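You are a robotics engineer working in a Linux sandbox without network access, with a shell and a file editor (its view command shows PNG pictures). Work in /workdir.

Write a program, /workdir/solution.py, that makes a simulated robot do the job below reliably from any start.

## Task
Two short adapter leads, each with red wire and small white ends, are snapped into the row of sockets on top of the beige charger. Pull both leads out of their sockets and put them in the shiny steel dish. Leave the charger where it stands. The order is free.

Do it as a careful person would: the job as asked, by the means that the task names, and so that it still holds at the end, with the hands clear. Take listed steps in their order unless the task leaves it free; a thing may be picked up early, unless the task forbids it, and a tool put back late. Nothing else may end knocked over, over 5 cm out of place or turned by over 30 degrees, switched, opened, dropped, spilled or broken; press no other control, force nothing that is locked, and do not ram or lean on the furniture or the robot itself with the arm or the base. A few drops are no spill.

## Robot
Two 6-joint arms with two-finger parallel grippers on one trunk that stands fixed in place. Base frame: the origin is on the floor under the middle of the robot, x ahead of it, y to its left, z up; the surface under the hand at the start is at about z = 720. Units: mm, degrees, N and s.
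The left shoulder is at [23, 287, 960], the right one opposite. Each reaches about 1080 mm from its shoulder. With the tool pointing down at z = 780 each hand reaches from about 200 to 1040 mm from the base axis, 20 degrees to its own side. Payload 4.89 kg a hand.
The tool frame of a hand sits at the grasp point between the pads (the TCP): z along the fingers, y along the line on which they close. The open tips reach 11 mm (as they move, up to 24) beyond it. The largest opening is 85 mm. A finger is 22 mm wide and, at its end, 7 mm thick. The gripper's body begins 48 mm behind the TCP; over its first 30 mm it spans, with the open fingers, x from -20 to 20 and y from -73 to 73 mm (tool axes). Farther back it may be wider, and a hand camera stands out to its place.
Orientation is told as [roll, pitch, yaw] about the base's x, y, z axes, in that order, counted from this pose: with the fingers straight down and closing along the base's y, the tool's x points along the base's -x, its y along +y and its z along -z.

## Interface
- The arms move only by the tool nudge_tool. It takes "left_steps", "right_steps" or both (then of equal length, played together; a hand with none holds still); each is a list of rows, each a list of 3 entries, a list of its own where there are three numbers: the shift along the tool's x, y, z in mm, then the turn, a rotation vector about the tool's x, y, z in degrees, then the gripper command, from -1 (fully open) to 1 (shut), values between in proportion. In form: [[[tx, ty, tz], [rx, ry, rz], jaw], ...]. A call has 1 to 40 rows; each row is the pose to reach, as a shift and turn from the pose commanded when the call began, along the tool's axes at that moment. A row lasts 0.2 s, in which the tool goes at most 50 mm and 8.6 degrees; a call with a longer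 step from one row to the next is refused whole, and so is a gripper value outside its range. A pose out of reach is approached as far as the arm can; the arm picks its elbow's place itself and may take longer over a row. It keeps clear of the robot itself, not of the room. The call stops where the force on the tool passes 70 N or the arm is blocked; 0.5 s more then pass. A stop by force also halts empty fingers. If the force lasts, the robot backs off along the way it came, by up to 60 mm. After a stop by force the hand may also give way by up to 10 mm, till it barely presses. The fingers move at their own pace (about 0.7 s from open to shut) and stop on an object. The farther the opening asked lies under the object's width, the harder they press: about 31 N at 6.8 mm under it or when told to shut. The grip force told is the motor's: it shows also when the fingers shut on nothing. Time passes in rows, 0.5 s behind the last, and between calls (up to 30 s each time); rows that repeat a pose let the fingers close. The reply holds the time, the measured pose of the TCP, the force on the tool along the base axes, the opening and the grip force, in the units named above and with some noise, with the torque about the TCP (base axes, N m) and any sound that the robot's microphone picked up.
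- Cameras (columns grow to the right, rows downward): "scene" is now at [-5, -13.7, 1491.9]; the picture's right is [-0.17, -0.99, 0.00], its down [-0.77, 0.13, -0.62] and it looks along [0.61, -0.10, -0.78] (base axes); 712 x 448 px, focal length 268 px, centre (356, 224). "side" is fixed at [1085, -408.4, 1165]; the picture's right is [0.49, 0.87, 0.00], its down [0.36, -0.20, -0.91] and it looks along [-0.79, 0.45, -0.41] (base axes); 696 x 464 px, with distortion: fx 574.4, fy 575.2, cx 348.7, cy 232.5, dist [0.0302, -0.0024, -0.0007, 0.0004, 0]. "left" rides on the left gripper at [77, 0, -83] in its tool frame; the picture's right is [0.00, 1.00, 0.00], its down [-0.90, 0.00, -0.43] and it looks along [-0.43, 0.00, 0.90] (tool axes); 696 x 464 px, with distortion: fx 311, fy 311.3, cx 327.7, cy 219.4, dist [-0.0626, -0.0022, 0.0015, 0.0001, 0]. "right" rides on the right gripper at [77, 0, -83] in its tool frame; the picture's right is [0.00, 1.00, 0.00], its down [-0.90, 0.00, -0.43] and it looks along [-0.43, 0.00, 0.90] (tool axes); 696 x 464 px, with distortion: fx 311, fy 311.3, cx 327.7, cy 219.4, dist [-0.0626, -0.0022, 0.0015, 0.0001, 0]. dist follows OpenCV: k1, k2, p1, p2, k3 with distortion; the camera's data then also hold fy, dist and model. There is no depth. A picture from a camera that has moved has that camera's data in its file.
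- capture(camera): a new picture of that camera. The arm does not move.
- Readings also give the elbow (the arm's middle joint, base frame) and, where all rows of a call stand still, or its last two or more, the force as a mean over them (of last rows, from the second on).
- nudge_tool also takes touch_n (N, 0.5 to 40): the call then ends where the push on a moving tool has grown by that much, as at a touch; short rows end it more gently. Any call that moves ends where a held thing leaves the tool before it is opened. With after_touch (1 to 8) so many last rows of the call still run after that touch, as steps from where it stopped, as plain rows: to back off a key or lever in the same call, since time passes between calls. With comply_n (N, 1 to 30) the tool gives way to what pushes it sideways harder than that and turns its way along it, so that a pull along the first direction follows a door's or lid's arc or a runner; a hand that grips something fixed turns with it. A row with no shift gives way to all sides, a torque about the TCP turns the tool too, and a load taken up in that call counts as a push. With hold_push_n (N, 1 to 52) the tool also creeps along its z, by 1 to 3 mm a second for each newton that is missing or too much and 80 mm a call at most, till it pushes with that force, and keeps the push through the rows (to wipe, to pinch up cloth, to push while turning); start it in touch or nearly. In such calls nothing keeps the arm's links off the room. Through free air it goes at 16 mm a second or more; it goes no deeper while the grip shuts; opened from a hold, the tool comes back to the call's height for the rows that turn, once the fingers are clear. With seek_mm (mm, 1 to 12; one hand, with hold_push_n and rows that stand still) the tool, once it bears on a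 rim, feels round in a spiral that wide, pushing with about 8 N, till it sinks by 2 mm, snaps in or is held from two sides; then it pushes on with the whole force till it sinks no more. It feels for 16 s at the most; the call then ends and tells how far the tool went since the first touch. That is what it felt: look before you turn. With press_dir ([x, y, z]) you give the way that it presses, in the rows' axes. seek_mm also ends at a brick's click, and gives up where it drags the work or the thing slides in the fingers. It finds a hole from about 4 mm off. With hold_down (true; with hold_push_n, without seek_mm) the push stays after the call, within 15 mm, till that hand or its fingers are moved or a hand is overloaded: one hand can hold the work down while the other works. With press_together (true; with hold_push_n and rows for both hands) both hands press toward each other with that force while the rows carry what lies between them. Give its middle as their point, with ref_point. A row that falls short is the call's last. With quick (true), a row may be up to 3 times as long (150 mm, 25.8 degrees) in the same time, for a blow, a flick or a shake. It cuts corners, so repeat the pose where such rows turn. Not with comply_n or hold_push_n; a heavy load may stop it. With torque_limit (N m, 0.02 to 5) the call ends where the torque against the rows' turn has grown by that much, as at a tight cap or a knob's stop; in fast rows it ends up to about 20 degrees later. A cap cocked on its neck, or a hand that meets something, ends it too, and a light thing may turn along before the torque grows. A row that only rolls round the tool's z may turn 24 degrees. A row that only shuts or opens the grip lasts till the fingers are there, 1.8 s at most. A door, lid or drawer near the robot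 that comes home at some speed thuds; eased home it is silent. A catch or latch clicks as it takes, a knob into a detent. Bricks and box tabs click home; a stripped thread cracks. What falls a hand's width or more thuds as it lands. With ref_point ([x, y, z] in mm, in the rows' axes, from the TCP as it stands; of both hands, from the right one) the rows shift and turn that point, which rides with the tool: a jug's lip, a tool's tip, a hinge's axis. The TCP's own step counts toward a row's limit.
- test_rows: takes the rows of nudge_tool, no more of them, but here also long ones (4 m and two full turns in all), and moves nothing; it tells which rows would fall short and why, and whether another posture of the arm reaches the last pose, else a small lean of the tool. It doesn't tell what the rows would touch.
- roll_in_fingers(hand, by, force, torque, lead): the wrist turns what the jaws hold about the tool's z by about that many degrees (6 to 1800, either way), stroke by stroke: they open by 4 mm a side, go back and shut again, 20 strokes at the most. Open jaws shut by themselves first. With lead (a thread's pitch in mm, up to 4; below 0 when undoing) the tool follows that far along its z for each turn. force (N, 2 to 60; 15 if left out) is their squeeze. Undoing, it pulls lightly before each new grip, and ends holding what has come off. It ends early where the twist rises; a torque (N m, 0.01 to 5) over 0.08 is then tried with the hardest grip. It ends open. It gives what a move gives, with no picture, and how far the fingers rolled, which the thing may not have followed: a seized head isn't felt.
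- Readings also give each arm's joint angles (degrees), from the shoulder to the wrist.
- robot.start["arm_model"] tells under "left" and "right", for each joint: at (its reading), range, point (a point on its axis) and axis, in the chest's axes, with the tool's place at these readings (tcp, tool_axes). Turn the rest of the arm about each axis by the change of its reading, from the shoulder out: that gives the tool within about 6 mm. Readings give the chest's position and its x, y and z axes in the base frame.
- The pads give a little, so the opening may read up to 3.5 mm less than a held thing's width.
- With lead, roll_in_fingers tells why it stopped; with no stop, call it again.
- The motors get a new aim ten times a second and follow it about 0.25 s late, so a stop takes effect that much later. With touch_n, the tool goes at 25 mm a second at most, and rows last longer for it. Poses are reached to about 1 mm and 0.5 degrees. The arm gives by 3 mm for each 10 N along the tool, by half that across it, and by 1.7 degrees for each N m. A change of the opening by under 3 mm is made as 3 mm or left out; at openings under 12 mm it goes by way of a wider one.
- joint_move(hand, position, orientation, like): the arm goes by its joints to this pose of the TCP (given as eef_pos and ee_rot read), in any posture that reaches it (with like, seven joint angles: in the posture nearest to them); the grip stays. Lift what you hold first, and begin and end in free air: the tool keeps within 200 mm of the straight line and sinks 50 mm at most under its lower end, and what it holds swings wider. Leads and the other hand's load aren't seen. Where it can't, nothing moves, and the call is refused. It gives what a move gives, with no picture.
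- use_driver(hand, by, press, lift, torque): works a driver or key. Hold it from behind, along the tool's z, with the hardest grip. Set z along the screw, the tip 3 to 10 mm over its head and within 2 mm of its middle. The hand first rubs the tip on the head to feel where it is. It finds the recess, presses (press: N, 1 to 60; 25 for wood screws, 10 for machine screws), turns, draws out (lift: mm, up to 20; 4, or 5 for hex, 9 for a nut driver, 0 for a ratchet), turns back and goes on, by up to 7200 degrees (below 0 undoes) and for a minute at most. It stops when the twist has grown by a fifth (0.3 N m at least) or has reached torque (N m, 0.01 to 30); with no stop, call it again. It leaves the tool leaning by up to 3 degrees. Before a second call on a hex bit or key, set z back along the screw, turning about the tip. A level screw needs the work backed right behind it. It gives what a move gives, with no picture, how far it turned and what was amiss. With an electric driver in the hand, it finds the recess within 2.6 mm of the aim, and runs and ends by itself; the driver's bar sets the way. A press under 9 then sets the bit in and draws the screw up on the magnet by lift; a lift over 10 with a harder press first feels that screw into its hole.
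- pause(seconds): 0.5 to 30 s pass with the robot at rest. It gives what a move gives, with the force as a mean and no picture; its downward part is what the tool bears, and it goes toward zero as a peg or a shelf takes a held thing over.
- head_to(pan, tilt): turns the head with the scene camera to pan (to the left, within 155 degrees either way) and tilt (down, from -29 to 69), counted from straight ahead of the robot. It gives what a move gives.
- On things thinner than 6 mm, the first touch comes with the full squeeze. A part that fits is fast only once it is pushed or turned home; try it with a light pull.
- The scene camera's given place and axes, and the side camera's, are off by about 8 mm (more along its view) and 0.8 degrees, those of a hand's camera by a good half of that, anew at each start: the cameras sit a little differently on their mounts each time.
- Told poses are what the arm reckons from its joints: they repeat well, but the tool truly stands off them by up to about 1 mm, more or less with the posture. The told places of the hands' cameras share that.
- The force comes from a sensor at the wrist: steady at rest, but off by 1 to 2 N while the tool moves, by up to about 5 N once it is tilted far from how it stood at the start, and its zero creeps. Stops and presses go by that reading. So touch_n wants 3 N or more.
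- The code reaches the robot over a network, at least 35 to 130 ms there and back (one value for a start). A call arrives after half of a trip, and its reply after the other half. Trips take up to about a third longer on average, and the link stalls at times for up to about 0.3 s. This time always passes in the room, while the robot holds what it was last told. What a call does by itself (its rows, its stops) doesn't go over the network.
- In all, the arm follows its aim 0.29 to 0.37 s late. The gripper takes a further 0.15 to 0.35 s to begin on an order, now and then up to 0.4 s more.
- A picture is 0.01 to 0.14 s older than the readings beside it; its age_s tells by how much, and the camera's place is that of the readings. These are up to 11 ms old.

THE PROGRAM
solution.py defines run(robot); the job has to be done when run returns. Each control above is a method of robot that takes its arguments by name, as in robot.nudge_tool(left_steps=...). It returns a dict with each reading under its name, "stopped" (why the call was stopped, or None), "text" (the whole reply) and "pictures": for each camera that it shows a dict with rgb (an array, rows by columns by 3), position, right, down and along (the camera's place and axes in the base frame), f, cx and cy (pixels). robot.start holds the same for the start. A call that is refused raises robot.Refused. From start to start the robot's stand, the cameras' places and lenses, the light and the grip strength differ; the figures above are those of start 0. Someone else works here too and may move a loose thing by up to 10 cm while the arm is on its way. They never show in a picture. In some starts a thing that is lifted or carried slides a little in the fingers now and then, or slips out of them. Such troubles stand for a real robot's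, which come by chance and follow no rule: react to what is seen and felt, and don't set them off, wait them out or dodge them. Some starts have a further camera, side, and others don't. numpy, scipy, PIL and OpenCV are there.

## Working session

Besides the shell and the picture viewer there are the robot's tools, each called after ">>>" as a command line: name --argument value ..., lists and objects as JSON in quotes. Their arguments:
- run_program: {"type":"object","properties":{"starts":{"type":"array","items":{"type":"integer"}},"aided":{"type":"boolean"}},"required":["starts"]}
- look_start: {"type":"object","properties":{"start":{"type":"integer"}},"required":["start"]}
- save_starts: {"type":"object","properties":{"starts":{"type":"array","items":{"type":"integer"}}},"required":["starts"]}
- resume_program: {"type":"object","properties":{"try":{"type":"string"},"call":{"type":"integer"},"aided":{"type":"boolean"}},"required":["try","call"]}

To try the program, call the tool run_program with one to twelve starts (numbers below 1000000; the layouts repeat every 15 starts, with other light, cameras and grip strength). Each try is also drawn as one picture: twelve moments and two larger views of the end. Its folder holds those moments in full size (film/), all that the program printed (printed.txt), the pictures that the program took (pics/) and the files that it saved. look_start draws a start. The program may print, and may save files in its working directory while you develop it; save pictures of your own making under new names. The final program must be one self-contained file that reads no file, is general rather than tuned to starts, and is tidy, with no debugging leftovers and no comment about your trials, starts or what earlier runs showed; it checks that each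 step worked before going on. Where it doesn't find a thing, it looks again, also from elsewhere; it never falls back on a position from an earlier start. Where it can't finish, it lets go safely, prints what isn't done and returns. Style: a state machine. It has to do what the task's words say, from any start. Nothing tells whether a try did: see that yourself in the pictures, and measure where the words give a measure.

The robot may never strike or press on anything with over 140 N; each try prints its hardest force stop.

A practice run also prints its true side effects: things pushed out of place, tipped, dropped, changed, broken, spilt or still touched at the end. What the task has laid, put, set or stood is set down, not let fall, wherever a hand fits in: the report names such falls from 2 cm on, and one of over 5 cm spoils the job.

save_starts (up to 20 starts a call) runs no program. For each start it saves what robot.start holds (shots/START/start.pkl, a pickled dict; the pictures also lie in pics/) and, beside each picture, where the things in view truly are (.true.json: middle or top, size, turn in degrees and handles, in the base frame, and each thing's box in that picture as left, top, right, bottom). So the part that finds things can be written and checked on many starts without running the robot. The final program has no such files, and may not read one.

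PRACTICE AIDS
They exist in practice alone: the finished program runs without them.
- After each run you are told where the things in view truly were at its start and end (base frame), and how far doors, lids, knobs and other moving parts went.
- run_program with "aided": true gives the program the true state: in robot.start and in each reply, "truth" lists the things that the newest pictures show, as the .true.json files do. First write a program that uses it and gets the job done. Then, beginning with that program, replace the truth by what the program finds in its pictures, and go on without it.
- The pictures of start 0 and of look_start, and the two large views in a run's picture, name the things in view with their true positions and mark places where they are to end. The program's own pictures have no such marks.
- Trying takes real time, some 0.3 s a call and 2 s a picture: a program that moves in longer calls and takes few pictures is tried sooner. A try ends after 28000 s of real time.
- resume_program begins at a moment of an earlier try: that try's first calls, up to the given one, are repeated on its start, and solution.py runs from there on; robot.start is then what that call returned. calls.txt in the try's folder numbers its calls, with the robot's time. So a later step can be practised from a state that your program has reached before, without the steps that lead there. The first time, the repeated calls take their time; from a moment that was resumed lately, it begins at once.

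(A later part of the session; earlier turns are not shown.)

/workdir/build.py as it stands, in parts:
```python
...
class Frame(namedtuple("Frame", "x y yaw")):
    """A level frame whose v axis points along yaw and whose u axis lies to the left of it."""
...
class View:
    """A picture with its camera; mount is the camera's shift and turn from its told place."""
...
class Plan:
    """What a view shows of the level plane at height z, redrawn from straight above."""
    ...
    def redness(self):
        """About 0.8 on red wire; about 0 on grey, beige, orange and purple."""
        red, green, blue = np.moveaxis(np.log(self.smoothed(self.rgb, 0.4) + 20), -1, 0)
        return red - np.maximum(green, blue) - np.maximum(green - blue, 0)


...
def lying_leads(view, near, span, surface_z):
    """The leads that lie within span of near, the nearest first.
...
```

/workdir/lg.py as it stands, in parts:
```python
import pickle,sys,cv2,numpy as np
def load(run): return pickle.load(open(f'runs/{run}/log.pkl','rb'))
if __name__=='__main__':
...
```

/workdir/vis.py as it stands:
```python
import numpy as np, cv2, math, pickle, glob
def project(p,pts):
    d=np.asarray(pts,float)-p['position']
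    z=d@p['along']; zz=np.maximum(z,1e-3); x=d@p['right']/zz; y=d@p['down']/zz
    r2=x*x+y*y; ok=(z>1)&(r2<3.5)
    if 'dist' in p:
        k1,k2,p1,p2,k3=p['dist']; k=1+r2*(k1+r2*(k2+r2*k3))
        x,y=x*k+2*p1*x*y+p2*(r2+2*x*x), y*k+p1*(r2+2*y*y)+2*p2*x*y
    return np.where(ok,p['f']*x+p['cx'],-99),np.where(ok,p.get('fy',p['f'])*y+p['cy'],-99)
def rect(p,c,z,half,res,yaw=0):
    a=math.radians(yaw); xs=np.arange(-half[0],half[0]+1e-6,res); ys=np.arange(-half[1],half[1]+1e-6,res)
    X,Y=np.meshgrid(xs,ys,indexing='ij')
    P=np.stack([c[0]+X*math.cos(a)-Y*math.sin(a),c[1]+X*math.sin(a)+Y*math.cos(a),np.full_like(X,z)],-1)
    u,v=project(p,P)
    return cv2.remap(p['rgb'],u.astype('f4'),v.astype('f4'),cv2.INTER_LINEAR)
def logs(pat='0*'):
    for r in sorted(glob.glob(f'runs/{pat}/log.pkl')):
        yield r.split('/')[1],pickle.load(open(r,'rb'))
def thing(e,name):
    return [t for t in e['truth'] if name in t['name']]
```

```bash
cd /workdir && cat src/g_job.py dev_tail.py mk.sh show.py
```

```text
# ---------------------------------------------------------------- the job

class State(Enum):
    SURVEY = auto()      # find the charger and the dish from afar
    INSPECT = auto()     # measure the charger closely and see which sockets have leads
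    COUNT = auto()       # look into the dish and decide what is left to do
    STRADDLE = auto()    # bring the fingers down on both sides of a plugged lead
    HOLD = auto()        # hold the charger down with the other hand
    PULL = auto()        # grip the lead and draw it out
    CARRY = auto()       # take it over the dish
    SET_DOWN = auto()    # lower it to the dish's floor and let go
    SEARCH = auto()      # look for a lead that was lost
    PICK_UP = auto()     # take it from where it lies
    BACK_OFF = auto()    # get both hands clear after a move was hindered
    DONE = auto()
    GIVE_UP = auto()


MOST_VISITS = {State.SURVEY: 5, State.STRADDLE: 10, State.BACK_OFF: 4}
MOST_VISITS_OTHERWISE = 30


class Job:
    """The state machine: each state has a method of its name that returns the next state."""

    def __init__(self, robot):
        self.robot = robot
        self.arms = Arms(robot)
        self.hand = "left"          # the hand that looks, pulls and carries
        self.mounts = {}            # measured mounts of the hand cameras
        self.charger = None         # its Frame
        self.dish = None            # its middle
        self.plugged = None         # u of the sockets that still have a lead
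        self.in_dish = None         # places of the leads in the dish
        self.holding_down = False
        self.lost_at = None         # where a missing lead was last held
        self.candidate = None       # where a missing lead seems to lie
        self.not_leads = []         # red things that a close look has ruled out
        self.failed_grips = []
        self.vain_searches = 0
        self.visits = Counter()

    def run(self):
        state = State.SURVEY
        while state not in (State.DONE, State.GIVE_UP):
            self.visits[state] += 1
            if self.visits[state] > MOST_VISITS.get(state, MOST_VISITS_OTHERWISE):
                print(f"Too many attempts at {state.name}.")
                break
            try:
                state = getattr(self, state.name.lower())()
            except (Hindered, self.robot.Refused) as trouble:
                print(f"{state.name} was hindered: {trouble}")
                state = State.BACK_OFF
        self.finish(state is State.DONE)

    # ---- looking

    def view(self, camera):
        return View(self.robot.capture(camera=camera)["pictures"][camera], self.mounts.get(camera))

    def look_at(self, xy, z, yaw=0.0, ahead=25.0):
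        """The working hand's view of a place, with the TCP at height z and this far ahead of it."""
        self.arms.park(other(self.hand))
        self.arms.travel(self.hand, xy + ahead * direction(yaw), z, yaw)
        return self.view(self.hand)

    def wide_views(self):
        """Views of the whole bench, from ever other places."""
        if self.visits[State.SURVEY] == 1:
            yield self.view("scene")
        for hand in PARKING:
            self.arms.park(hand)
        if self.visits[State.SURVEY] <= 2:
            for pan in (0, -25, 25):
                self.robot.head_to(pan=pan, tilt=55)
                yield self.view("scene")
        for hand, y in (("left", 0), ("left", 300), ("right", -300)):
            self.arms.park(other(hand))
            self.arms.travel(hand, (WORK_CENTRE[0], y), PARKING_Z)
            yield self.view(hand)

    def measure_charger(self, view):
        """Update the charger's frame from one close view; returns whether it was seen."""
        marks = charger_marks(view, self.charger.centre)
        if marks is not None:
            self.charger = fit_charger([(view.picture, marks)], self.charger, self.mounts[self.hand])[0]
        return marks is not None

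    def calibrate(self):
        """Measure the charger and the hand camera's mount together, from several turns of the wrist."""
        sightings, mount = [], None
        for z, turn in ((TRAVEL_Z, 0), (CLOSE_LOOK_Z, -50), (CLOSE_LOOK_Z, 50), (CLOSE_LOOK_Z, 0)):
            picture = self.look_at(self.charger.centre, z, jaw_yaw(self.charger.yaw) + turn).picture
            marks = charger_marks(View(picture, mount), self.charger.centre)
            if marks is not None:
                sightings.append((picture, marks))
                self.charger, mount, miss = fit_charger(sightings, self.charger)
            if not sightings or miss > 1.5:
                return False
        if len(sightings) >= 3:
            self.mounts[self.hand] = mount
        return len(sightings) >= 3

    # ---- states

    def survey(self):
        for view in self.wide_views():
            if self.charger is None:
                self.charger = spot_charger(view, WORK_CENTRE, WORK_SPAN)
            if self.dish is None:
                self.dish = spot_dish(view, WORK_CENTRE, WORK_SPAN)
            if self.charger is not None and self.dish is not None:
                return State.INSPECT
        return State.SURVEY

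    def inspect(self):
        if self.hand in self.mounts or self.calibrate():
            for z in (CLOSE_LOOK_Z, TRAVEL_Z, CLOSE_LOOK_Z):
                view = self.look_at(self.charger.centre, z, jaw_yaw(self.charger.yaw))
                was_at = self.charger.centre
                if self.measure_charger(view) and z == CLOSE_LOOK_Z and distance(was_at, self.charger.centre) < 15:
                    seen = plugged_leads(view, self.charger)
                    self.plugged = [u for u in seen if self.plugged is None or u in self.plugged]
                    return State.COUNT if self.in_dish is None else self.next_task(at_charger=True)
        self.charger = None
        return State.SURVEY

    def count(self):
        for z, span in ((845.0, 60), (930.0, 160), (845.0, 60)):
            view = self.look_at(self.dish, z, ahead=20)
            middle = spot_dish(view, self.dish, span)
            if middle is None:
                continue
            was_at, self.dish = self.dish, middle
            if z < TRAVEL_Z and distance(was_at, middle) < 15:
                self.in_dish = leads_in_dish(view, middle)
                print(f"{len(self.in_dish)} in the dish, {len(self.plugged)} still plugged in.")
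                return self.next_task()
        self.dish = None
        self.in_dish = None
        return State.SURVEY

    def next_task(self, at_charger=False):
        missing = LEAD_COUNT - len(self.plugged) - len(self.in_dish)
        if missing > 0 and self.vain_searches < (1 if self.plugged else 3):
            return State.SEARCH
        if not self.plugged:
            return State.GIVE_UP if missing > 0 else State.DONE
        puller = "right" if direction(self.hold_yaw())[1] > 0 else "left"
        if at_charger and puller == self.hand:
            return State.STRADDLE
        self.hand = puller
        return State.INSPECT

    def straddle(self):
        arms, hand, socket_u = self.arms, self.hand, self.plugged[0]
        view = self.look_at(self.charger.point(socket_u, 0), CLOSE_LOOK_Z, jaw_yaw(self.charger.yaw))
        was_at = self.charger.centre
        if not self.measure_charger(view) or distance(was_at, self.charger.centre) > 5:
            return State.INSPECT
        slant = plugged_leads(view, self.charger).get(socket_u)
        if slant is None:
            return State.INSPECT
        lead = Frame(*self.charger.point(socket_u, SOCKETS_V), self.charger.yaw - slant)
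        grip, yaw = lead.point(0, -GRIP_FROM_SOCKET), jaw_yaw(lead.yaw)
        arms.go(hand, grip, PLUGGED_TOP_Z + 8 + TIP, yaw, opening=NARROW, pace=15)
        arms.set_jaws(hand, NARROW)
        between_pads = Plan(self.view(hand), lead, PLUGGED_WIRE_Z - 3, 3.5, 10, 0.5)
        if (between_pads.redness() > 0.25).sum() < 6:
            return State.INSPECT
        arms.go(hand, grip, CHARGER_TOP + 6 + TIP, yaw, pace=8, within=1.0)
        touch_z = arms.feel_down(hand, CHARGER_TOP - 6 + TIP)
        if touch_z is None or touch_z > CHARGER_TOP + 4 + TIP:
            return State.INSPECT
        arms.lift(hand, 2.2)
        return State.HOLD

    def hold(self):
        arms, holder = self.arms, other(self.hand)
        self.holding_down = True
        upright, aside, near, above = self.hold_path()
        arms.reach(holder, *upright, opening=SHUT)
        arms.reach(holder, *aside)
        arms.reach(holder, *near, pace=20)
        touch_z = arms.feel_down(holder, near[0][2] - above - 6)
        if touch_z is not None and touch_z < near[0][2] - above + 4 and arms.press_down(holder):
            return State.PULL
        self.release_charger()
        return State.INSPECT

    def pull(self):
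        arms, hand = self.arms, self.hand
        arms.set_jaws(hand, SHUT)
        self.lost_at = arms.position(hand)[:2]
        stopped = arms.holds_lead(hand) and arms.lift(hand, 14, pace=1.0, touch_n=PULL_LIMIT_N)
        if stopped or not arms.holds_lead(hand):
            arms.set_jaws(hand, NARROW)
            self.release_charger()
            return State.INSPECT
        u, _ = self.charger.local(self.lost_at)
        off_the_top = self.charger.point(u, -CHARGER_HALF_V - 45)
        self.carry_along([(off_the_top, arms.position(hand)[2]), (off_the_top, LANE_Z)], yaw=None)
        self.release_charger()
        self.plugged.pop(0)
        return State.CARRY if arms.holds_lead(hand) else self.lost()

    def carry(self):
        from_afar = spot_dish(self.view("scene"), self.dish, 150)
        if from_afar is not None and distance(from_afar, self.dish) > 45:
            self.dish = from_afar
        return State.SET_DOWN if self.carry_along(self.route_to_dish()) else self.lost()

    def set_down(self):
        arms, hand = self.arms, self.hand
        for rise in (0, 30):
            if rise and not self.carry_along([(arms.position(hand)[:2], OVER_RIM_Z + rise)]):
                return self.lost()
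            middle = spot_dish(self.view(hand), self.dish, 110)
            if middle is not None:
                break
        else:
            self.let_go()
            self.dish = self.in_dish = None
            return State.SURVEY
        taken = [place + middle - self.dish for place in self.in_dish]
        self.dish = middle
        spots = [middle + 24 * direction(angle) for angle in range(90, 450, 30)]
        spot = max(spots, key=lambda spot: min((distance(spot, place) for place in taken), default=0))
        if not self.carry_along([(spot, arms.position(hand)[2]), (spot, DISH_FLOOR_Z + 14 + TIP)]):
            return self.lost()
        self.let_go()
        return State.COUNT

    def search(self):
        if self.lost_at is None:
            self.lost_at = self.charger.centre
        for place, yaw in self.search_places():
            view = self.look_at(place, 870.0, yaw)
            for lead in lying_leads(view, place, 130, BENCH_Z):
                if self.may_be_lost_lead(lead, view):
                    self.candidate = lead.middle
                    return State.PICK_UP
        print("The lost lead is not in sight.")
        self.vain_searches += 1
        return State.COUNT

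    def pick_up(self):
        arms, hand = self.arms, self.hand
        lead, surface_z = self.measure_lying_lead()
        if lead is None:
            self.not_leads.append(self.candidate)
            return State.SEARCH
        grip = self.best_grip(lead, surface_z)
        self.lost_at = lead.middle
        self.failed_grips.append(grip)
        arms.go(hand, grip.centre, CLOSE_LOOK_Z, grip.yaw, opening=NARROW)
        arms.set_jaws(hand, NARROW)
        arms.nudge(hand, np.r_[grip.centre, surface_z + 12 + TIP], pace=3.0, touch_n=TOUCH_N)
        touch_z = arms.feel_down(hand, BENCH_Z - 6 + TIP)
        if touch_z is not None and touch_z < surface_z + 7 + TIP:
            arms.lift(hand, 1.2)
            arms.set_jaws(hand, SHUT)
            if arms.holds_lead(hand) and self.carry_along([(grip.centre, max(touch_z + 14, LANE_Z))], yaw=None):
                self.failed_grips.clear()
                self.vain_searches = 0
                return State.CARRY
        arms.set_jaws(hand, NARROW)
        return State.SEARCH

    def back_off(self):
        if self.arms.holds_lead(self.hand):
            self.let_go()
        if self.holding_down:
            self.release_charger()
        self.arms.park(self.hand)
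        self.arms.park(other(self.hand))
        self.in_dish = None
        return State.SURVEY if self.charger is None or self.dish is None else State.INSPECT

    def finish(self, done):
        try:
            self.back_off()
        except (Hindered, self.robot.Refused) as trouble:
            print(f"The hands could not be parked: {trouble}")
        if done:
            print("Both leads lie in the steel dish.")
        elif self.plugged is None:
            print("Not done: the charger or the dish was not found; both leads are still plugged in.")
        else:
            print(f"Not done: not both leads were seen in the dish; {len(self.plugged)} still plugged in.")

    # ---- holding the charger

    def hold_side(self):
        """The side of the next lead, in u, that has more room for the holding hand."""
        return -1 if self.plugged[0] > 0 else 1

    def hold_yaw(self):
        return self.charger.yaw + 90 * self.hold_side()

    def hold_path(self):
        """Three poses on the holding hand's way in, and how high the last is over the charger.

        The hand comes in slanted from the end of the row, clear of the keys and the leads.
        """
        side, above = self.hold_side(), 10.0
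        u, v = self.plugged[0] + side * HOLD_FROM_SOCKET, 2.0 - 4.0 * side
        yaw = (self.hold_yaw() + 180) % 360 - 180
        slanted = tool_axes(0, HOLD_TILT, yaw)
        tip_edge = slanted @ [-PAD_HALF_WIDTH, 0, TIP]
        return ((np.r_[self.charger.point(u + side * 200, v), CHARGER_TOP + 130], tool_axes(0, 0, yaw)),
                (np.r_[self.charger.point(u + side * 80, v), CHARGER_TOP + 54] - tip_edge, slanted),
                (np.r_[self.charger.point(u, v), CHARGER_TOP + above] - tip_edge, slanted), above)

    def release_charger(self):
        holder = other(self.hand)
        upright, aside, _, _ = self.hold_path()
        self.holding_down = False
        self.arms.lift(holder, 25, pace=6)
        self.arms.reach(holder, *aside)
        self.arms.reach(holder, *upright)
        self.arms.park(holder)

    # ---- carrying

    def route_to_dish(self):
        """Places and heights that lead round the charger, and over the rim from the robot's side."""
        here, z = np.split(self.arms.position(self.hand), [2])
        z = float(z[0])
        gate = self.dish - [DISH_RIM_R + 50, 0]
        route = []
        if outside_charger(self.charger, np.linspace(here, gate)).min() < 25:
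            u, v = self.charger.local(here)
            front = -math.copysign(CHARGER_HALF_V + 45, direction(self.charger.yaw)[0])
            end = math.copysign(CHARGER_HALF_U + 30, self.charger.local(gate)[0])
            if v / front < 0.35:
                z = max(z, (PLUGGED_TOP_Z if self.plugged else CHARGER_TOP + 2) + 5 + TIP)
                route.append((here, z))
            route += [(self.charger.point(u, front), z), (self.charger.point(u, front), LANE_Z)]
            here, z = self.charger.point(end, front), LANE_Z
            route.append((here, z))
        if distance(np.linspace(here, gate), self.dish).min() > DISH_RIM_R + 35:
            route += [(gate, z), (gate, OVER_RIM_Z)]
        else:
            route.append((here, OVER_RIM_Z))
        return route + [(self.dish - [15, 0], OVER_RIM_Z)]

    def carry_along(self, route, yaw=0.0):
        """Take the held lead along places and heights; returns whether it is still held."""
        arms, hand = self.arms, self.hand
        for xy, z in route:
            start, target = arms.position(hand), np.r_[xy, z]
            level = distance(start[:2], xy) > 30
            axes = tool_axes(0, 0, yaw) if level and yaw is not None else None
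            if distance(start, target) < 3:
                continue
            stopped = arms.nudge(hand, target, axes, pace=20 if level else 8)
            self.lost_at = arms.position(hand)[:2]
            if not arms.holds_lead(hand):
                return False
            if stopped or distance(arms.position(hand), target) > 5:
                raise Hindered(stopped or f"the {hand} hand fell short")
        return True

    def let_go(self):
        """Lower the held lead till it touches what is under it, and open the fingers."""
        self.arms.feel_down(self.hand, BENCH_Z - 4 + TIP)
        self.arms.set_jaws(self.hand, NARROW + 4)
        self.arms.lift(self.hand, 40, pace=10)

    # ---- getting a lost lead back

    def lost(self):
        print("The lead slipped out of the fingers.")
        self.arms.set_jaws(self.hand, NARROW)
        self.vain_searches = 0
        return State.COUNT if distance(self.lost_at, self.dish) < DISH_RIM_R + 20 else State.SEARCH

    def search_places(self):
        """Where to look, and with what yaw: round the loss first, then along the whole way."""
        yaw = (0, 50, -50)[self.vain_searches % 3]
        spread = 70 + 50 * self.vain_searches
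        places = [self.lost_at] + [self.lost_at + spread * direction(angle) for angle in (90, 270, 0, 180)]
        front = np.array([-90.0, 0.0])
        places += [*np.linspace(self.dish + front, self.charger.centre + front, 3), self.charger.centre]
        return [(np.clip(place, [300, -450], [850, 400]), yaw) for place in places]

    def may_be_lost_lead(self, lead, view):
        """Whether a wire is neither in the dish, nor in a socket, nor known to be something else."""
        def seen_at(z):
            return lead.middle + view.drift(lead.middle, BENCH_Z) * (z - BENCH_Z - LYING_WIRE_HEIGHT)

        sockets = [self.charger.point(u, SOCKETS_V - 4) for u in self.plugged]
        return (distance(seen_at(DISH_RIM_Z), self.dish) > DISH_RIM_R
                and all(distance(seen_at(PLUGGED_WIRE_Z), socket) > 8 for socket in sockets)
                and all(distance(lead.middle, place) > 12 for place in self.not_leads))

    def measure_lying_lead(self):
        """The candidate seen closely from two places: a Lying and the height that it lies at."""
        sights, near = [], self.candidate
        for ahead in (0.0, CAMERA_BEHIND - 12):
            view = self.look_at(near, CLOSE_LOOK_Z + 10, ahead=ahead)
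            leads = [lead for lead in lying_leads(view, near, 45, BENCH_Z) if self.may_be_lost_lead(lead, view)]
            if not leads:
                return None, None
            near = leads[0].middle
            sights.append((near, view.drift(near, BENCH_Z + LYING_WIRE_HEIGHT)))
        (first, first_drift), (second, second_drift) = sights
        parting = first_drift - second_drift
        height = float(np.clip((second - first) @ parting / (parting @ parting), 0, 30))
        leads = lying_leads(view, second + second_drift * height, 12, BENCH_Z + height)
        on_charger = leads and outside_charger(self.charger, leads[0].middle) < 0
        if not leads or not (on_charger or leads[0].white_ends):
            return None, None
        return leads[0], CHARGER_TOP if on_charger else BENCH_Z + height

    def best_grip(self, lead, surface_z):
        """The Frame of a grip across the lead's larger end that keeps the fingers off other things."""
        along = np.linspace(-PAD_HALF_WIDTH, PAD_HALF_WIDTH, 7)
        across = np.linspace(-1, 1, 9) * (NARROW / 2 + PAD_THICKNESS)
        pads_u, pads_v = np.meshgrid(across, along)

        def cost(choice):
            turn, shift, grip = choice
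            pads = grip.point(pads_u, pads_v)
            room = distance(grip.point(1.5 * pads_u, pads_v), self.dish).min() - DISH_RIM_R - 2
            if surface_z < CHARGER_TOP - 4:
                room = min(room, outside_charger(self.charger, pads).min())
            else:
                raised = [(u, KEYS_V) for u in KEYS_U] + [(u, SOCKETS_V - v) for u in self.plugged for v in (0, 8, 16)]
                room = min(room, *(distance(pads, self.charger.point(*place)).min() - 5 for place in raised))
            repeats = sum(distance(grip.centre, old.centre) < 6 and abs(jaw_yaw(grip.yaw - old.yaw)) < 15
                          for old in self.failed_grips)
            return abs(turn) / 10 + abs(shift - 2) / 2 + 3 * max(2 - room, 0) + 4 * repeats

        choices = [(turn, shift, Frame(*(lead.grip + shift * direction(lead.yaw + turn)), jaw_yaw(lead.yaw + turn)))
                   for turn in range(-90, 90, 10) for shift in range(-12, 13, 2)]
        return min(choices, key=cost)[2]


def run(robot):
    Job(robot).run()


# ================= dev only
import sys, pickle, os, time, traceback
DROPS = %DROPS%
class Spy:
    def __init__(s, robot):
        s.r=robot; s.start=robot.start; s.Refused=robot.Refused; s.n=0; s.log=[]; s.job=None; s.state=None; s.last=robot.start
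        s.rng=np.random.default_rng(int(abs(robot.start['left_eef_pos'][0]*10))); s.drops=DROPS
    def capture(s, camera):
        r=s.r.capture(camera=camera); s.n+=1
        T=[t for t in r.get('truth',[]) if 'size' in t and any(k in t['name'] for k in ('adapter','steel','beige'))]
        print('  CAP',s.n,camera,[(t['name'][:5],t['centre'],t['yaw'],t['tilt']) for t in T])
        s.log.append(dict(n=s.n,cam=camera,tag=s.state,pic=r['pictures'][camera],truth=T,mounts=dict(s.job.mounts),charger=None if s.job.charger is None else tuple(s.job.charger),dish=s.job.dish))
        return r
    def head_to(s, **k): s.n+=1; return s.r.head_to(**k)
    def nudge_tool(s, **k):
        h='left' if 'left_steps' in k else 'right'; rows=k[h+'_steps']
        if s.drops and s.state in ('CARRY','PULL','SET_DOWN') and h==s.job.hand and s.job.arms.holds_lead(h) and np.linalg.norm(rows[-1][0])>5 and s.rng.random()<0.28:
            s.drops-=1; i=int(s.rng.integers(len(rows))); print('  INJECT',i,len(rows))
            s.r.nudge_tool(**{h+'_steps':rows[:i+1]+[[rows[i][0],rows[i][1],0.6]]*4}); s.n+=1
            k={h+'_steps':[[[0,0,0],[0,0,0],1]]*6}
        l=s.last=s.r.nudge_tool(**k); s.n+=1
        print(f"  {s.n} t={l['clock']} {h} {l[h+'_eef_pos']} {l[h+'_ee_rot']} F={l[h+'_ft_force']} w={l[h+'_opening']} {(l['stopped'] or '')[:70]}", *[x for x in l['text'].split('\n') if 'heard' in x])
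        return l
def run(robot):
    real=sys.stdout; sys.stdout=open('out.txt','w',buffering=1)
    spy=Spy(robot); job=spy.job=Job(spy); seq=[]
    def wrap(name,f):
        def g():
            spy.state=name; seq.append(name[:4]); print('STATE',name,job.hand,'charger',None if job.charger is None else np.round(job.charger,1).tolist(),'dish',job.dish,'plugged',job.plugged,'cand',job.candidate); return f()
        return g
    for st in State:
        if hasattr(job,st.name.lower()): setattr(job,st.name.lower(),wrap(st.name,getattr(job,st.name.lower())))
    try: job.run()
    except Exception: traceback.print_exc(file=real)
    pickle.dump(spy.log,open('log.pkl','wb')); sys.stdout=real; print(' '.join(seq), spy.last['clock']); print(open('out.txt').read().split('\n')[-2])
cat src/[a-z]_*.py > build.py
if [ "$1" = dev ]; then cat build.py > solution.py; sed "s/%DROPS%/${2:-0}/" dev_tail.py >> solution.py; fi
if [ "$1" = final ]; then cp build.py solution.py; fi
import sys,re
# show.py run first_state_index last_state_index
t=open(f'runs/{sys.argv[1]}/out.txt').read().split('STATE ')[1:]
a,b=int(sys.argv[2]),int(sys.argv[3])
for i,s in list(enumerate(t))[a:b+1]:
    s=re.sub(r"\('(steel|beige)'[^)]*\),? ?",'',s); s=s.replace("'red a', ",'').replace('.0,',',').replace('.0]',']').replace('the force on the tool changed by as much','TOUCH').replace('stopped in row','row')
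    print(i,s,end='')
```

```bash
cd /workdir && python show.py 013_start0 8 16; ls runs/013_start0 runs/013_start0/film | head -50
```

```text
8 PICK_UP left charger [419.1, 51, -0.5] dish [ 553. -234.] plugged [-9] cand [274.64489796  77.16938776]
  54 t=99.6 left [274.3, 76.7, 823.9] [0.1, 0, -0.1] F=[0.1, -0.1, 0.1] w=85.2 
  CAP 55 left [([397, 39, 758], -90, 0), ([280, 74, 728], -120, 164), ]
9 SEARCH left charger [419.1, 51, -0.5] dish [ 553. -234.] plugged [-9] cand [274.64489796  77.16938776]
  56 t=101.3 left [274.6, 77, 870.4] [0, 0, -0.1] F=[-0.2, 0.2, -0.2] w=85.2 
  57 t=103.0 left [386.1, 97.8, 869.9] [0, 0, 0.3] F=[-0.3, 0.5, 0.6] w=85.2 
  CAP 58 left [([397, 39, 758], -90, 0), ([280, 74, 728], -120, 164), ]
  59 t=104.8 left [385.6, 167.5, 870.4] [0, -0.3, -0.2] F=[0.1, -0.5, 0.3] w=85.2 
  CAP 60 left [([397, 39, 758], -90, 0), ([280, 74, 728], -120, 164), ]
  61 t=107.1 left [385.9, 27.4, 869.7] [0.1, 0.1, 0.3] F=[0, 0.2, 0.2] w=85.2 
  CAP 62 left [([397, 39, 758], -90, 0), ([280, 74, 728], -120, 164), ]
  63 t=109.1 left [456.5, 98.1, 869.9] [0, 0.1, -0.2] F=[-0.6, -0.6, 0] w=85.2 
  CAP 64 left [([397, 39, 758], -90, 0), ([280, 74, 728], -120, 164), ]
  65 t=111.4 left [325.2, 97.6, 870.2] [0, 0, -0.2] F=[-0.2, 0.1, 0.2] w=85.2 
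  CAP 66 left [([397, 39, 758], -90, 0), ([280, 74, 728], -120, 164), ]
  67 t=113.1 left [324.9, 97.7, 900.3] [0, 0, -0.2] F=[-0.1, -0.3, -0.4] w=85.2 
  68 t=116.2 left [489.4, -233.6, 899.6] [0, -0.2, 0.3] F=[0.1, 0.1, -0.4] w=85.2 
  69 t=117.3 left [488, -234, 869.8] [-0.1, 0.3, -0.2] F=[0, 0, 0.1] w=85.2 
  CAP 70 left [([397, 39, 758], -90, 0), ([280, 74, 728], -120, 164), ]
  71 t=118.8 left [488, -234.1, 900.4] [-0.1, 0.2, -0.2] F=[0.4, -0.5, 0.1] w=85.2 
  72 t=120.8 left [420.8, -91.8, 899.7] [0.1, 0, 0.3] F=[0, -0.4, -0.2] w=85.2 
  73 t=121.9 left [421, -91.8, 870.2] [0.1, 0, -0.3] F=[-0.5, -0.2, 0] w=85.2 
  CAP 74 left [([397, 39, 758], -90, 0), ([280, 74, 728], -120, 164), ]
  75 t=123.4 left [421, -91.6, 900.3] [0.1, 0, -0.3] F=[0.3, -0.1, -0.2] w=85.2 
  76 t=125.4 left [353.6, 51.5, 900] [-0.3, -0.1, 0.2] F=[-0.4, -0.1, -0.5] w=85.2 
  77 t=126.5 left [353.9, 51.1, 869.8] [0.3, 0.2, 0.2] F=[-0.7, -0.1, 0.1] w=85.2 
  CAP 78 left [([397, 39, 758], -90, 0), ([280, 74, 728], -120, 164), ]
  79 t=128.6 left [444.2, 50.3, 869.9] [-0.2, 0, -0.3] F=[-0.7, -0.4, 0.2] w=85.2 
  CAP 80 left [([397, 39, 758], -90, 0), ([280, 74, 728], -120, 164), ]
The lost lead is not in sight.
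10 COUNT left charger [419.1, 51, -0.5] dish [ 553. -234.] plugged [-9] cand [274.64489796  77.16938776]
  81 t=130.3 left [444.4, 50.4, 900.1] [-0.2, -0.1, -0.3] F=[0, -0.2, -0.2] w=85.2 
  82 t=133.1 left [572.8, -233.8, 899] [0.2, 0.2, 0.2] F=[-0.1, 0.1, -0.2] w=85.2 
  83 t=134.4 left [574.1, -234, 845.7] [0.1, 0, -0.3] F=[0.5, -0.4, 0.1] w=85.2 
  CAP 84 left [([397, 39, 758], -90, 0), ([280, 74, 728], -120, 164)]
0 in the dish, 1 still plugged in.
11 INSPECT right charger [419.1, 51, -0.5] dish [ 553. -234.] plugged [-9] cand [274.64489796  77.16938776]
  85 t=136.1 left [573.9, -233.9, 900.1] [-0.1, -0.1, -0.3] F=[-0.1, -0.4, -0.3] w=85.2 
  86 t=141.0 left [427, 429.3, 999.3] [-0.1, 0, 0.1] F=[0, -0.6, 0.4] w=85.2 
  87 t=142.2 left [430.2, 429.6, 1000.4] [0, 0, 0.1] F=[-0.7, -0.5, -0.3] w=85.2 
  88 t=146.6 right [442.4, 50.9, 898.9] [-0.1, -0.1, -0.1] F=[0.2, -0.2, 0] w=85.2 
  CAP 89 right [([397, 39, 758], -90, 0), ([280, 74, 728], -120, 164), ]
  90 t=150.4 right [433.6, 28.6, 814.7] [-0.2, 0.1, -50.5] F=[0.6, 0, 0.4] w=85.2 
  CAP 91 right [([397, 39, 758], -90, 0), ([280, 74, 728], -120, 164), ]
  92 t=155.4 right [436.2, 68.1, 815.3] [0, 0, 49.1] F=[0.1, 0, -0.5] w=85.2 
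  CAP 93 right [([397, 39, 758], -90, 0), ([280, 74, 728], -120, 164), ]
  94 t=159.1 right [445.2, 49.8, 815.3] [0, -0.1, -0.3] F=[-0.1, -0.3, 0.4] w=85.2 
  CAP 95 right [([397, 39, 758], -90, 0), ([280, 74, 728], -120, 164), ]
  96 t=161.3 right [445.2, 49.8, 815.3] [0, -0.1, -0.2] F=[-0.2, 0.1, 0.4] w=85.2 
  CAP 97 right [([397, 39, 758], -90, 0), ([280, 74, 728], -120, 164), ]
12 STRADDLE right charger [419.8, 50, -0.4] dish [ 553. -234.] plugged [-9] cand [274.64489796  77.16938776]
  98 t=163.8 right [443.6, 40.7, 815] [0.1, -0.1, -0.8] F=[0.5, 0.4, -1] w=85.2 
  CAP 99 right [([397, 39, 758], -90, 0), ([280, 74, 728], -120, 164), ]
  100 t=166.9 right [392.8, 38.7, 798.6] [0.2, 0.2, 9.3] F=[0.7, -0.4, -0.6] w=22.4 
  101 t=168.8 right [392.8, 38.7, 798.6] [0.2, 0.2, 9.2] F=[0.7, -0.3, -0.9] w=22.4 
  CAP 102 right [([397, 39, 758], -90, 0), ([280, 74, 728], -120, 164), ]
  103 t=170.5 right [391.9, 38.8, 776.4] [0, -0.2, 9.3] F=[0.3, -0.3, 0.3] w=22.4 
  104 t=172.8 right [392, 38.7, 770.9] [-0.1, -0.2, 9.2] F=[0.6, -0.1, 1.8] w=22.4 row 8 (right hand): the force on the tool changed by as muc
  105 t=174.0 right [391.8, 38.7, 772.8] [0, -0.2, 9.2] F=[0.1, -0.2, -0.6] w=22.4 
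13 HOLD right charger [419.9, 49.8, -0.5] dish [ 553. -234.] plugged [-9] cand [274.64489796  77.16938776]
  106 t=177.6 left [420.2, 283.2, 876.5] [0.2, 0.2, 89.3] F=[0.2, 0.2, -0.2] w=0.0 
  107 t=180.1 left [419.8, 178.1, 822.6] [-0.8, 54.8, 89.5] F=[1.2, 1.1, 1.4] w=0.0 
  108 t=182.0 left [416.6, 96.9, 778.6] [0.2, 54.8, 89.3] F=[2.2, 1.3, 1.2] w=0.0 
  109 t=185.1 left [417.3, 96.9, 768.9] [0.2, 54.8, 89.3] F=[1.9, 1.5, 1.1] w=0.0 row 12 (left hand): the force on the tool changed by as muc
  110 t=187.0 left [417.2, 97.3, 768.5] [0, 55.8, 89.2] F=[-1, 1.8, 24.7] w=0.0 
14 PULL right charger [419.9, 49.8, -0.5] dish [ 553. -234.] plugged [-9] cand [274.64489796  77.16938776]
  111 t=189.3 right [391.3, 38.3, 773] [-0.1, -0.2, 9.1] F=[0.6, -1.8, -0.1] w=6.8 
  INJECT 1 15
  113 t=194.0 right [391.3, 38.5, 775.3] [0, -0.3, 9.3] F=[-0.3, 0.1, -0.6] w=6.8 
  114 t=195.5 right [346.4, 38.7, 775.3] [0, -0.3, 9.2] F=[0.8, -0.1, 0] w=6.8 
  115 t=196.6 right [345.5, 38.7, 771.1] [-0.1, -0.6, 9.2] F=[-0.6, -0.9, 8.9] w=6.8 
  116 t=198.5 left [417.5, 96.1, 786.8] [0.1, 54.8, 89.3] F=[1.6, 1, 0.5] w=0.0 
  117 t=200.0 left [419.1, 178, 822.6] [0.3, 55.4, 89.6] F=[1.9, 0.6, 1] w=0.0 
  118 t=202.5 left [420, 283.2, 876.4] [0.2, 0, 89.8] F=[-0.2, -0.4, -0.3] w=0.0 
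  119 t=203.6 left [419.5, 282.9, 900.1] [0.2, 0, 89.8] F=[0.1, 0.3, -0.3] w=0.0 
  120 t=207.1 left [429.9, 429.8, 1000.7] [0, -0.2, -0.1] F=[0, -0.6, -0.6] w=85.2 
15 CARRY right charger [419.9, 49.8, -0.5] dish [ 553. -234.] plugged [] cand [274.64489796  77.16938776]
  CAP 121 scene [([352, 40, 754], -88, 8), ([280, 74, 728], -120, 164), ]
  122 t=209.2 right [345.6, -36.9, 769.8] [0.4, 0, 0.4] F=[0.6, 4.1, 12.2] w=6.8 
  INJECT 9 12
  124 t=216.1 right [421.4, -217.8, 769.3] [-0.4, -0.1, -0.1] F=[-0.2, 2.6, 13.5] w=0.0 
The lead slipped out of the fingers.
  125 t=219.0 right [421.1, -218, 769.4] [-0.4, -0.1, -0.1] F=[-0.1, -0.5, 0.1] w=22.0 
16 SEARCH right charger [419.9, 49.8, -0.5] dish [ 553. -234.] plugged [] cand [274.64489796  77.16938776]
  126 t=220.5 right [421.2, -218.2, 864.5] [-0.3, 0.4, -0.2] F=[0.4, 0.3, -0.8] w=22.0 
  127 t=221.7 right [421.2, -218.4, 869.6] [-0.3, 0.4, -0.1] F=[-0.1, -0.1, -1.2] w=22.0 
  128 t=223.4 right [446.9, -218, 870.9] [0, 0.1, -0.1] F=[-0.2, -0.1, -0.1] w=85.2 
  CAP 129 right [([393, -222, 723], -21, 86), ([280, 74, 728], -120, 164), ]
runs/013_start0:
calls.txt
film
film.png
log.pkl
out.txt
pics
printed.txt
solution.py

runs/013_start0/film:
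00_0s.png
01_29s.png
02_66s.png
03_103s.png
04_150s.png
05_207s.png
06_322s.png
07_445s.png
08_561s.png
09_656s.png
10_768s.png
11_867s.png
```

```bash
cd /workdir && grep -n "CAP 1[0-3][0-9] " runs/013_start0/out.txt | cut -c1-260; python show.py 013_start0 4 8
```

```text
119:  CAP 102 right [('red a', [397.0, 39.0, 758.0], -90.0, 0), ('steel', [555.0, -235.0, 741.0], -90.0, 0), ('red a', [280.0, 74.0, 728.0], -120.0, 164), ('beige', [421.0, 50.0, 733.0], -90.0, 0)]
141:  CAP 121 scene [('red a', [352.0, 40.0, 754.0], -88.0, 8), ('steel', [555.0, -235.0, 741.0], -90.0, 0), ('red a', [280.0, 74.0, 728.0], -120.0, 164), ('beige', [390.0, 46.0, 733.0], -121.0, 0)]
151:  CAP 129 right [('red a', [393.0, -222.0, 723.0], -21.0, 86), ('steel', [559.0, -238.0, 741.0], -90.0, 0), ('red a', [280.0, 74.0, 728.0], -120.0, 164), ('beige', [465.0, -209.0, 733.0], -116.0, 0)]
154:  CAP 131 right [('red a', [393.0, -222.0, 723.0], -21.0, 86), ('steel', [559.0, -238.0, 741.0], -90.0, 0), ('red a', [280.0, 74.0, 728.0], -120.0, 164), ('beige', [465.0, -209.0, 733.0], -116.0, 0)]
156:  CAP 133 right [('red a', [393.0, -222.0, 723.0], -21.0, 86), ('steel', [559.0, -238.0, 741.0], -90.0, 0), ('red a', [280.0, 74.0, 728.0], -120.0, 164), ('beige', [465.0, -209.0, 733.0], -116.0, 0)]
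4 STRADDLE left charger [419.6, 50.4, -0.5] dish [ 553. -234.] plugged [45, -9] cand None
  26 t=44.2 left [445, 94.8, 816] [-0.1, -0.1, -0.6] F=[0, 0.1, -0.1] w=85.2 
  CAP 27 left [([396, 39, 758], -90, 0), ([396, 97, 756], -90, 0), ]
  28 t=47.4 left [392.2, 98, 798.8] [0, 0.2, -9.1] F=[0.3, -0.6, -0.1] w=22.4 
  29 t=49.3 left [392.1, 98, 798.8] [0, 0.2, -9.1] F=[0.2, -0.2, 0] w=22.4 
  CAP 30 left [([396, 39, 758], -90, 0), ([396, 97, 756], -90, 0), ]
  31 t=51.0 left [392.3, 98.2, 776] [0, 0.2, -9.1] F=[-0.3, 0.1, 0.6] w=22.4 
  32 t=53.6 left [392.2, 98, 769.9] [0, 0.2, -9.1] F=[-0.4, 0, 0.5] w=22.4 row 10 (left hand): the force on the tool changed by as muc
  33 t=54.6 left [392.1, 97.9, 771.9] [0, 0.2, -9.1] F=[-0.6, -0.4, 0.2] w=22.4 
5 HOLD left charger [419.1, 51, -0.5] dish [ 553. -234.] plugged [45, -9] cand None
  34 t=58.2 right [422.8, -147.2, 875.8] [-0.1, 0.2, -90.5] F=[0.2, -0.6, 0.8] w=0.0 
  35 t=60.7 right [424.6, -40.3, 822.8] [0.7, 54.7, -89.9] F=[2.8, -0.8, 0.9] w=0.0 
  36 t=62.6 right [424.2, 39.3, 779.3] [-0.4, 55.1, -90.6] F=[3.8, -1, 0.5] w=0.0 
  37 t=66.1 right [425.1, 39.1, 768.1] [-0.4, 55.1, -90.6] F=[3.6, -0.8, 1.6] w=0.0 row 14 (right hand): the force on the tool changed by as mu
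  38 t=68.0 right [424.9, 38.9, 767.7] [0.2, 56.1, -90] F=[2.2, -0.2, 24] w=0.0 
6 PULL left charger [419.1, 51, -0.5] dish [ 553. -234.] plugged [45, -9] cand None
  39 t=70.5 left [391.6, 97.2, 772.2] [-0.1, 0.1, -9.1] F=[-0.7, -2.2, 0.3] w=6.8 
  40 t=74.4 left [391.9, 97.5, 786.2] [0, 0.1, -9.1] F=[-0.1, 0, 0.1] w=6.8  heard: pop
  INJECT 1 4
  42 t=79.0 left [360.9, 97.7, 785.8] [0, 0.1, -9] F=[-0.1, 0.4, 0.7] w=0.0 
  43 t=80.9 right [424.8, 40.2, 784.4] [-0.4, 55.1, -90.6] F=[3.7, -1.1, -0.1] w=0.0 
  44 t=82.4 right [424.6, -40.2, 822.9] [-0.2, 55, -90.7] F=[3.1, -0.4, 0.2] w=0.0 
  45 t=85.0 right [423.8, -147.2, 876.7] [0, 0.1, -90.5] F=[0.1, -0.3, 0.2] w=0.0 
  46 t=86.1 right [423.7, -147.4, 899.1] [0, 0.1, -90.5] F=[-0.1, -0.1, -0.9] w=0.0 
  47 t=89.6 right [450.3, -520.3, 1000.9] [0.1, 0, 0] F=[0.2, 0.5, -0.8] w=85.2 
The lead slipped out of the fingers.
  48 t=91.9 left [361.1, 97.7, 785.6] [0, 0.1, -9.1] F=[-0.4, -0.1, 0.2] w=22.0 
7 SEARCH left charger [419.1, 51, -0.5] dish [ 553. -234.] plugged [-9] cand None
  49 t=93.4 left [361.3, 97.6, 870.8] [0, 0.1, -9] F=[0.3, -0.2, 0] w=22.0 
  50 t=95.3 left [386.2, 98, 869.1] [0, 0.2, -0.1] F=[-0.1, -0.1, -0.1] w=85.2 
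  CAP 51 left [([397, 39, 758], -90, 0), ([280, 74, 728], -120, 164), ]
  52 t=97.2 left [386.2, 168.3, 870.5] [-0.1, 0, -0.1] F=[-0.2, -0.1, 0.7] w=85.2 
  CAP 53 left [([397, 39, 758], -90, 0), ([280, 74, 728], -120, 164), ]
8 PICK_UP left charger [419.1, 51, -0.5] dish [ 553. -234.] plugged [-9] cand [274.64489796  77.16938776]
  54 t=99.6 left [274.3, 76.7, 823.9] [0.1, 0, -0.1] F=[0.1, -0.1, 0.1] w=85.2 
  CAP 55 left [([397, 39, 758], -90, 0), ([280, 74, 728], -120, 164), ]
```

View /workdir/runs/013_start0/film/05_207s.png

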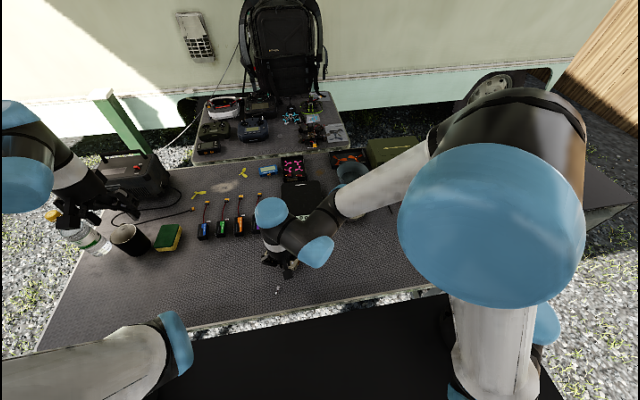

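```bash
cd /workdir && cat mont.py | head -30; cat > t7.py <<'EOF'
import pickle,sys,numpy as np,cv2
from build import *
run=sys.argv[1]; ns=[int(a) for a in sys.argv[4:]]; xy=np.array([float(sys.argv[2]),float(sys.argv[3])])
L={e['n']:e for e in pickle.load(open(f'runs/{run}/log.pkl','rb'))}
tiles=[]
for n in ns:
    e=L[n]; v=View(e['pic'],e['mounts'].get(e['cam']))
    p=Plan(v,Frame(*xy,0),724,30,30,0.25)
    t=np.clip(p.rgb,0,255).astype(np.uint8)[::-1,::-1].copy()
    r=np.clip(p.redness()*400,0,255).astype(np.uint8)[::-1,::-1]
    cv2.putText(t,str(n),(3,15),0,0.5,(255,255,0))
    tiles.append(np.vstack([t,np.dstack([r]*3)]))
    print(n,np.round(v.position),[ (np.round(l.middle).tolist(),l.white_ends) for l in lying_leads(v,xy,45,720)])
cv2.imwrite('v/t7.png',np.hstack(tiles)[...,::-1])
EOF
python t7.py 013_start0 280 74 51 53 55 58 66 78
```

```text
import cv2,sys,numpy as np,pickle
cam=sys.argv[1]; out=sys.argv[2]; ss=list(map(int,sys.argv[3:]))
ims=[]
for s in ss:
    d=pickle.load(open(f'shots/{s}/start.pkl','rb'))
    if cam not in d['pictures']: continue
    im=d['pictures'][cam]['rgb'][:,:,::-1].copy()
    im=cv2.resize(im,(712,448)) if im.shape[:2]!=(448,712) else im
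    cv2.putText(im,str(s),(5,25),0,0.8,(0,255,255),2)
    ims.append(im)
while len(ims)%2: ims.append(ims[0]*0)
cv2.imwrite(out,np.vstack([np.hstack(ims[i:i+2]) for i in range(0,len(ims),2)]))
51 [308.  98. 946.] []
53 [307. 168. 947.] [([275.0, 77.0], 2)]
55 [196.  77. 901.] []
58 [307.  97. 947.] []
66 [246.  98. 947.] [([277.0, 75.0], 2)]
78 [276.  51. 947.] [([275.0, 76.0], 2)]
```

View /workdir/v/t7.png

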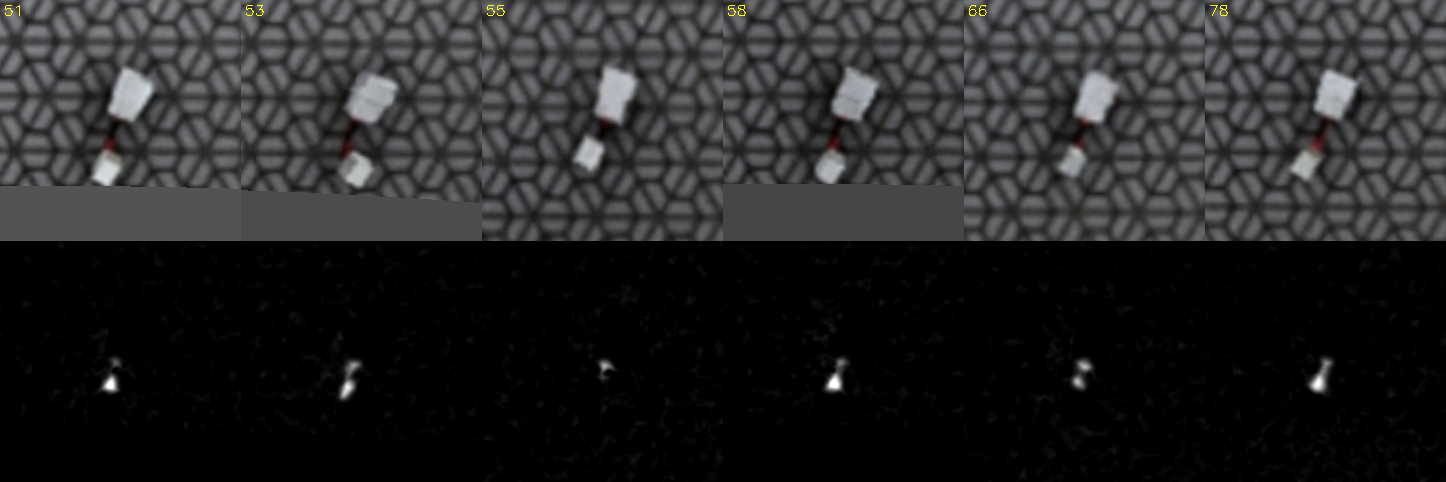

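```bash
cd /workdir && grep -n "STATE" runs/013_start0/out.txt | awk '{print NR-1,$2,$3,$(NF-2),$(NF-1),$NF}' | tail -48 | head -60 | cut -c1-70 | paste - - ; ls runs/*/log.pkl; sed -n 1,60p t6.py
```

```text
29 SEARCH right [ 397.39467325 -238.46252075]	30 PICK_UP right [ 397.11335763 -239.90401689]
31 SEARCH right [ 397.11335763 -239.90401689]	32 PICK_UP right [ 396.75151775 -239.81291266]
33 SEARCH right [ 396.75151775 -239.81291266]	34 PICK_UP right [ 397.3726608 -239.5763862]
35 SEARCH right [ 397.3726608 -239.5763862]	36 PICK_UP right [ 396.9205066 -239.99010161]
37 SEARCH right [ 396.9205066 -239.99010161]	38 PICK_UP right [ 396.62796169 -239.75404856]
39 SEARCH right [ 396.62796169 -239.75404856]	40 PICK_UP right [ 396.8514061 -239.77927143]
41 SEARCH right [ 396.8514061 -239.77927143]	42 PICK_UP right [ 395.0731807 -241.46622774]
43 SEARCH right [ 395.0731807 -241.46622774]	44 PICK_UP right 395.77969934 -241.0943536 ]
45 SEARCH right 395.77969934 -241.0943536 ]	46 PICK_UP right [ 395.62115472 -241.34886325]
47 SEARCH right [ 395.62115472 -241.34886325]	48 PICK_UP right [ 395.06655942 -241.62656405]
49 CARRY right [ 395.06655942 -241.62656405]	50 SET_DOWN right [ 395.06655942 -241.62656405]
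51 COUNT right [ 395.06655942 -241.62656405]	52 SEARCH right [ 395.06655942 -241.62656405]
53 COUNT right [ 395.06655942 -241.62656405]	54 SEARCH right [ 395.06655942 -241.62656405]
55 PICK_UP right [ 593.49017857 -383.73839286]	56 SEARCH right [ 593.49017857 -383.73839286]
57 PICK_UP right [ 592.47033087 -382.83144862]	58 SEARCH right [ 592.47033087 -382.83144862]
59 PICK_UP right [ 595.5669343 -382.02924442]	60 SEARCH right [ 595.5669343 -382.02924442]
61 PICK_UP right [ 598.15863641 -382.80070864]	62 SEARCH right [ 598.15863641 -382.80070864]
63 PICK_UP right [ 596.92417971 -385.55941972]	64 SEARCH right [ 596.92417971 -385.55941972]
65 PICK_UP right [ 622.18743928 -389.68130241]	66 SEARCH right [ 622.18743928 -389.68130241]
67 PICK_UP right [ 625.00671653 -390.49312665]	68 SEARCH right [ 625.00671653 -390.49312665]
69 PICK_UP right [ 624.22452104 -390.52182945]	70 SEARCH right [ 624.22452104 -390.52182945]
71 PICK_UP right 636.59601913 -396.1674634 ]	72 SEARCH right 636.59601913 -396.1674634 ]
73 PICK_UP right [ 624.0355597 -390.83061091]	74 SEARCH right [ 624.0355597 -390.83061091]
75 PICK_UP right [ 625.46383824 -391.36452152]	76 BACK_OFF right [ 625.46383824 -391.36452152]
runs/007_start1/log.pkl
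runs/008_start2/log.pkl
runs/008_start3/log.pkl
runs/008_start4/log.pkl
runs/008_start5/log.pkl
runs/008_start6/log.pkl
runs/008_start7/log.pkl
runs/008_start8/log.pkl
runs/008_start9/log.pkl
runs/010_start3/log.pkl
runs/010_start5/log.pkl
runs/010_start9/log.pkl
runs/011_start1/log.pkl
runs/011_start9/log.pkl
runs/012_start3/log.pkl
runs/012_start5/log.pkl
runs/012_start8/log.pkl
runs/013_start0/log.pkl
runs/013_start2/log.pkl
runs/013_start4/log.pkl
runs/013_start6/log.pkl
runs/013_start7/log.pkl
import pickle,time,json,numpy as np
from build import *
from vis import logs,thing
np.set_printoptions(precision=1,suppress=True,linewidth=200)
cal=pickle.load(open('v/cal.pkl','rb'))
for s in range(0):
    d=pickle.load(open(f'shots/{s}/start.pkl','rb'))
    tr=json.load(open(f'shots/{s}/pics/000_scene.true.json'))['things']
    c=np.array([t for t in tr if t['name'].startswith('steel')][0]['centre'][:2])
    o=[]
    for cam in d['pictures']:
        m=spot_dish(View(d['pictures'][cam]),WORK_CENTRE,WORK_SPAN); o.append((cam,None if m is None else np.round(m-c).tolist()))
    print(s,o)
for name,L in logs('0[01][0-9]*'):
    for e in L[1:]:
        if (name,e['cam']) not in cal: continue
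        f,mount=cal[name,e['cam']]; v=View(e['pic'],mount)
        if e['tag']=='cal0': print(name,e['cam'],{k:round(x) for k,x in plugged_leads(v,f).items()},end=' ')
        if e['tag'] in('after','low'):
            c=np.array(thing(e,'steel')[0]['centre'][:2]); m=spot_dish(v,c,110); print(e['tag'],None if m is None else m-c,end=' ')
            if e['tag']=='after':
                p=Plan(v,Frame(*c,0),734,80,80,.5); print(len(leads_in_dish(v,m)),[(len(w)/4,round(extent(w))) for w in short_wires(p,48)])
        if e['tag']=='stopped2':
            for l in thing(e,'adapter'): print(l['centre'],lying_leads(v,l['centre'][:2],130,720))
```

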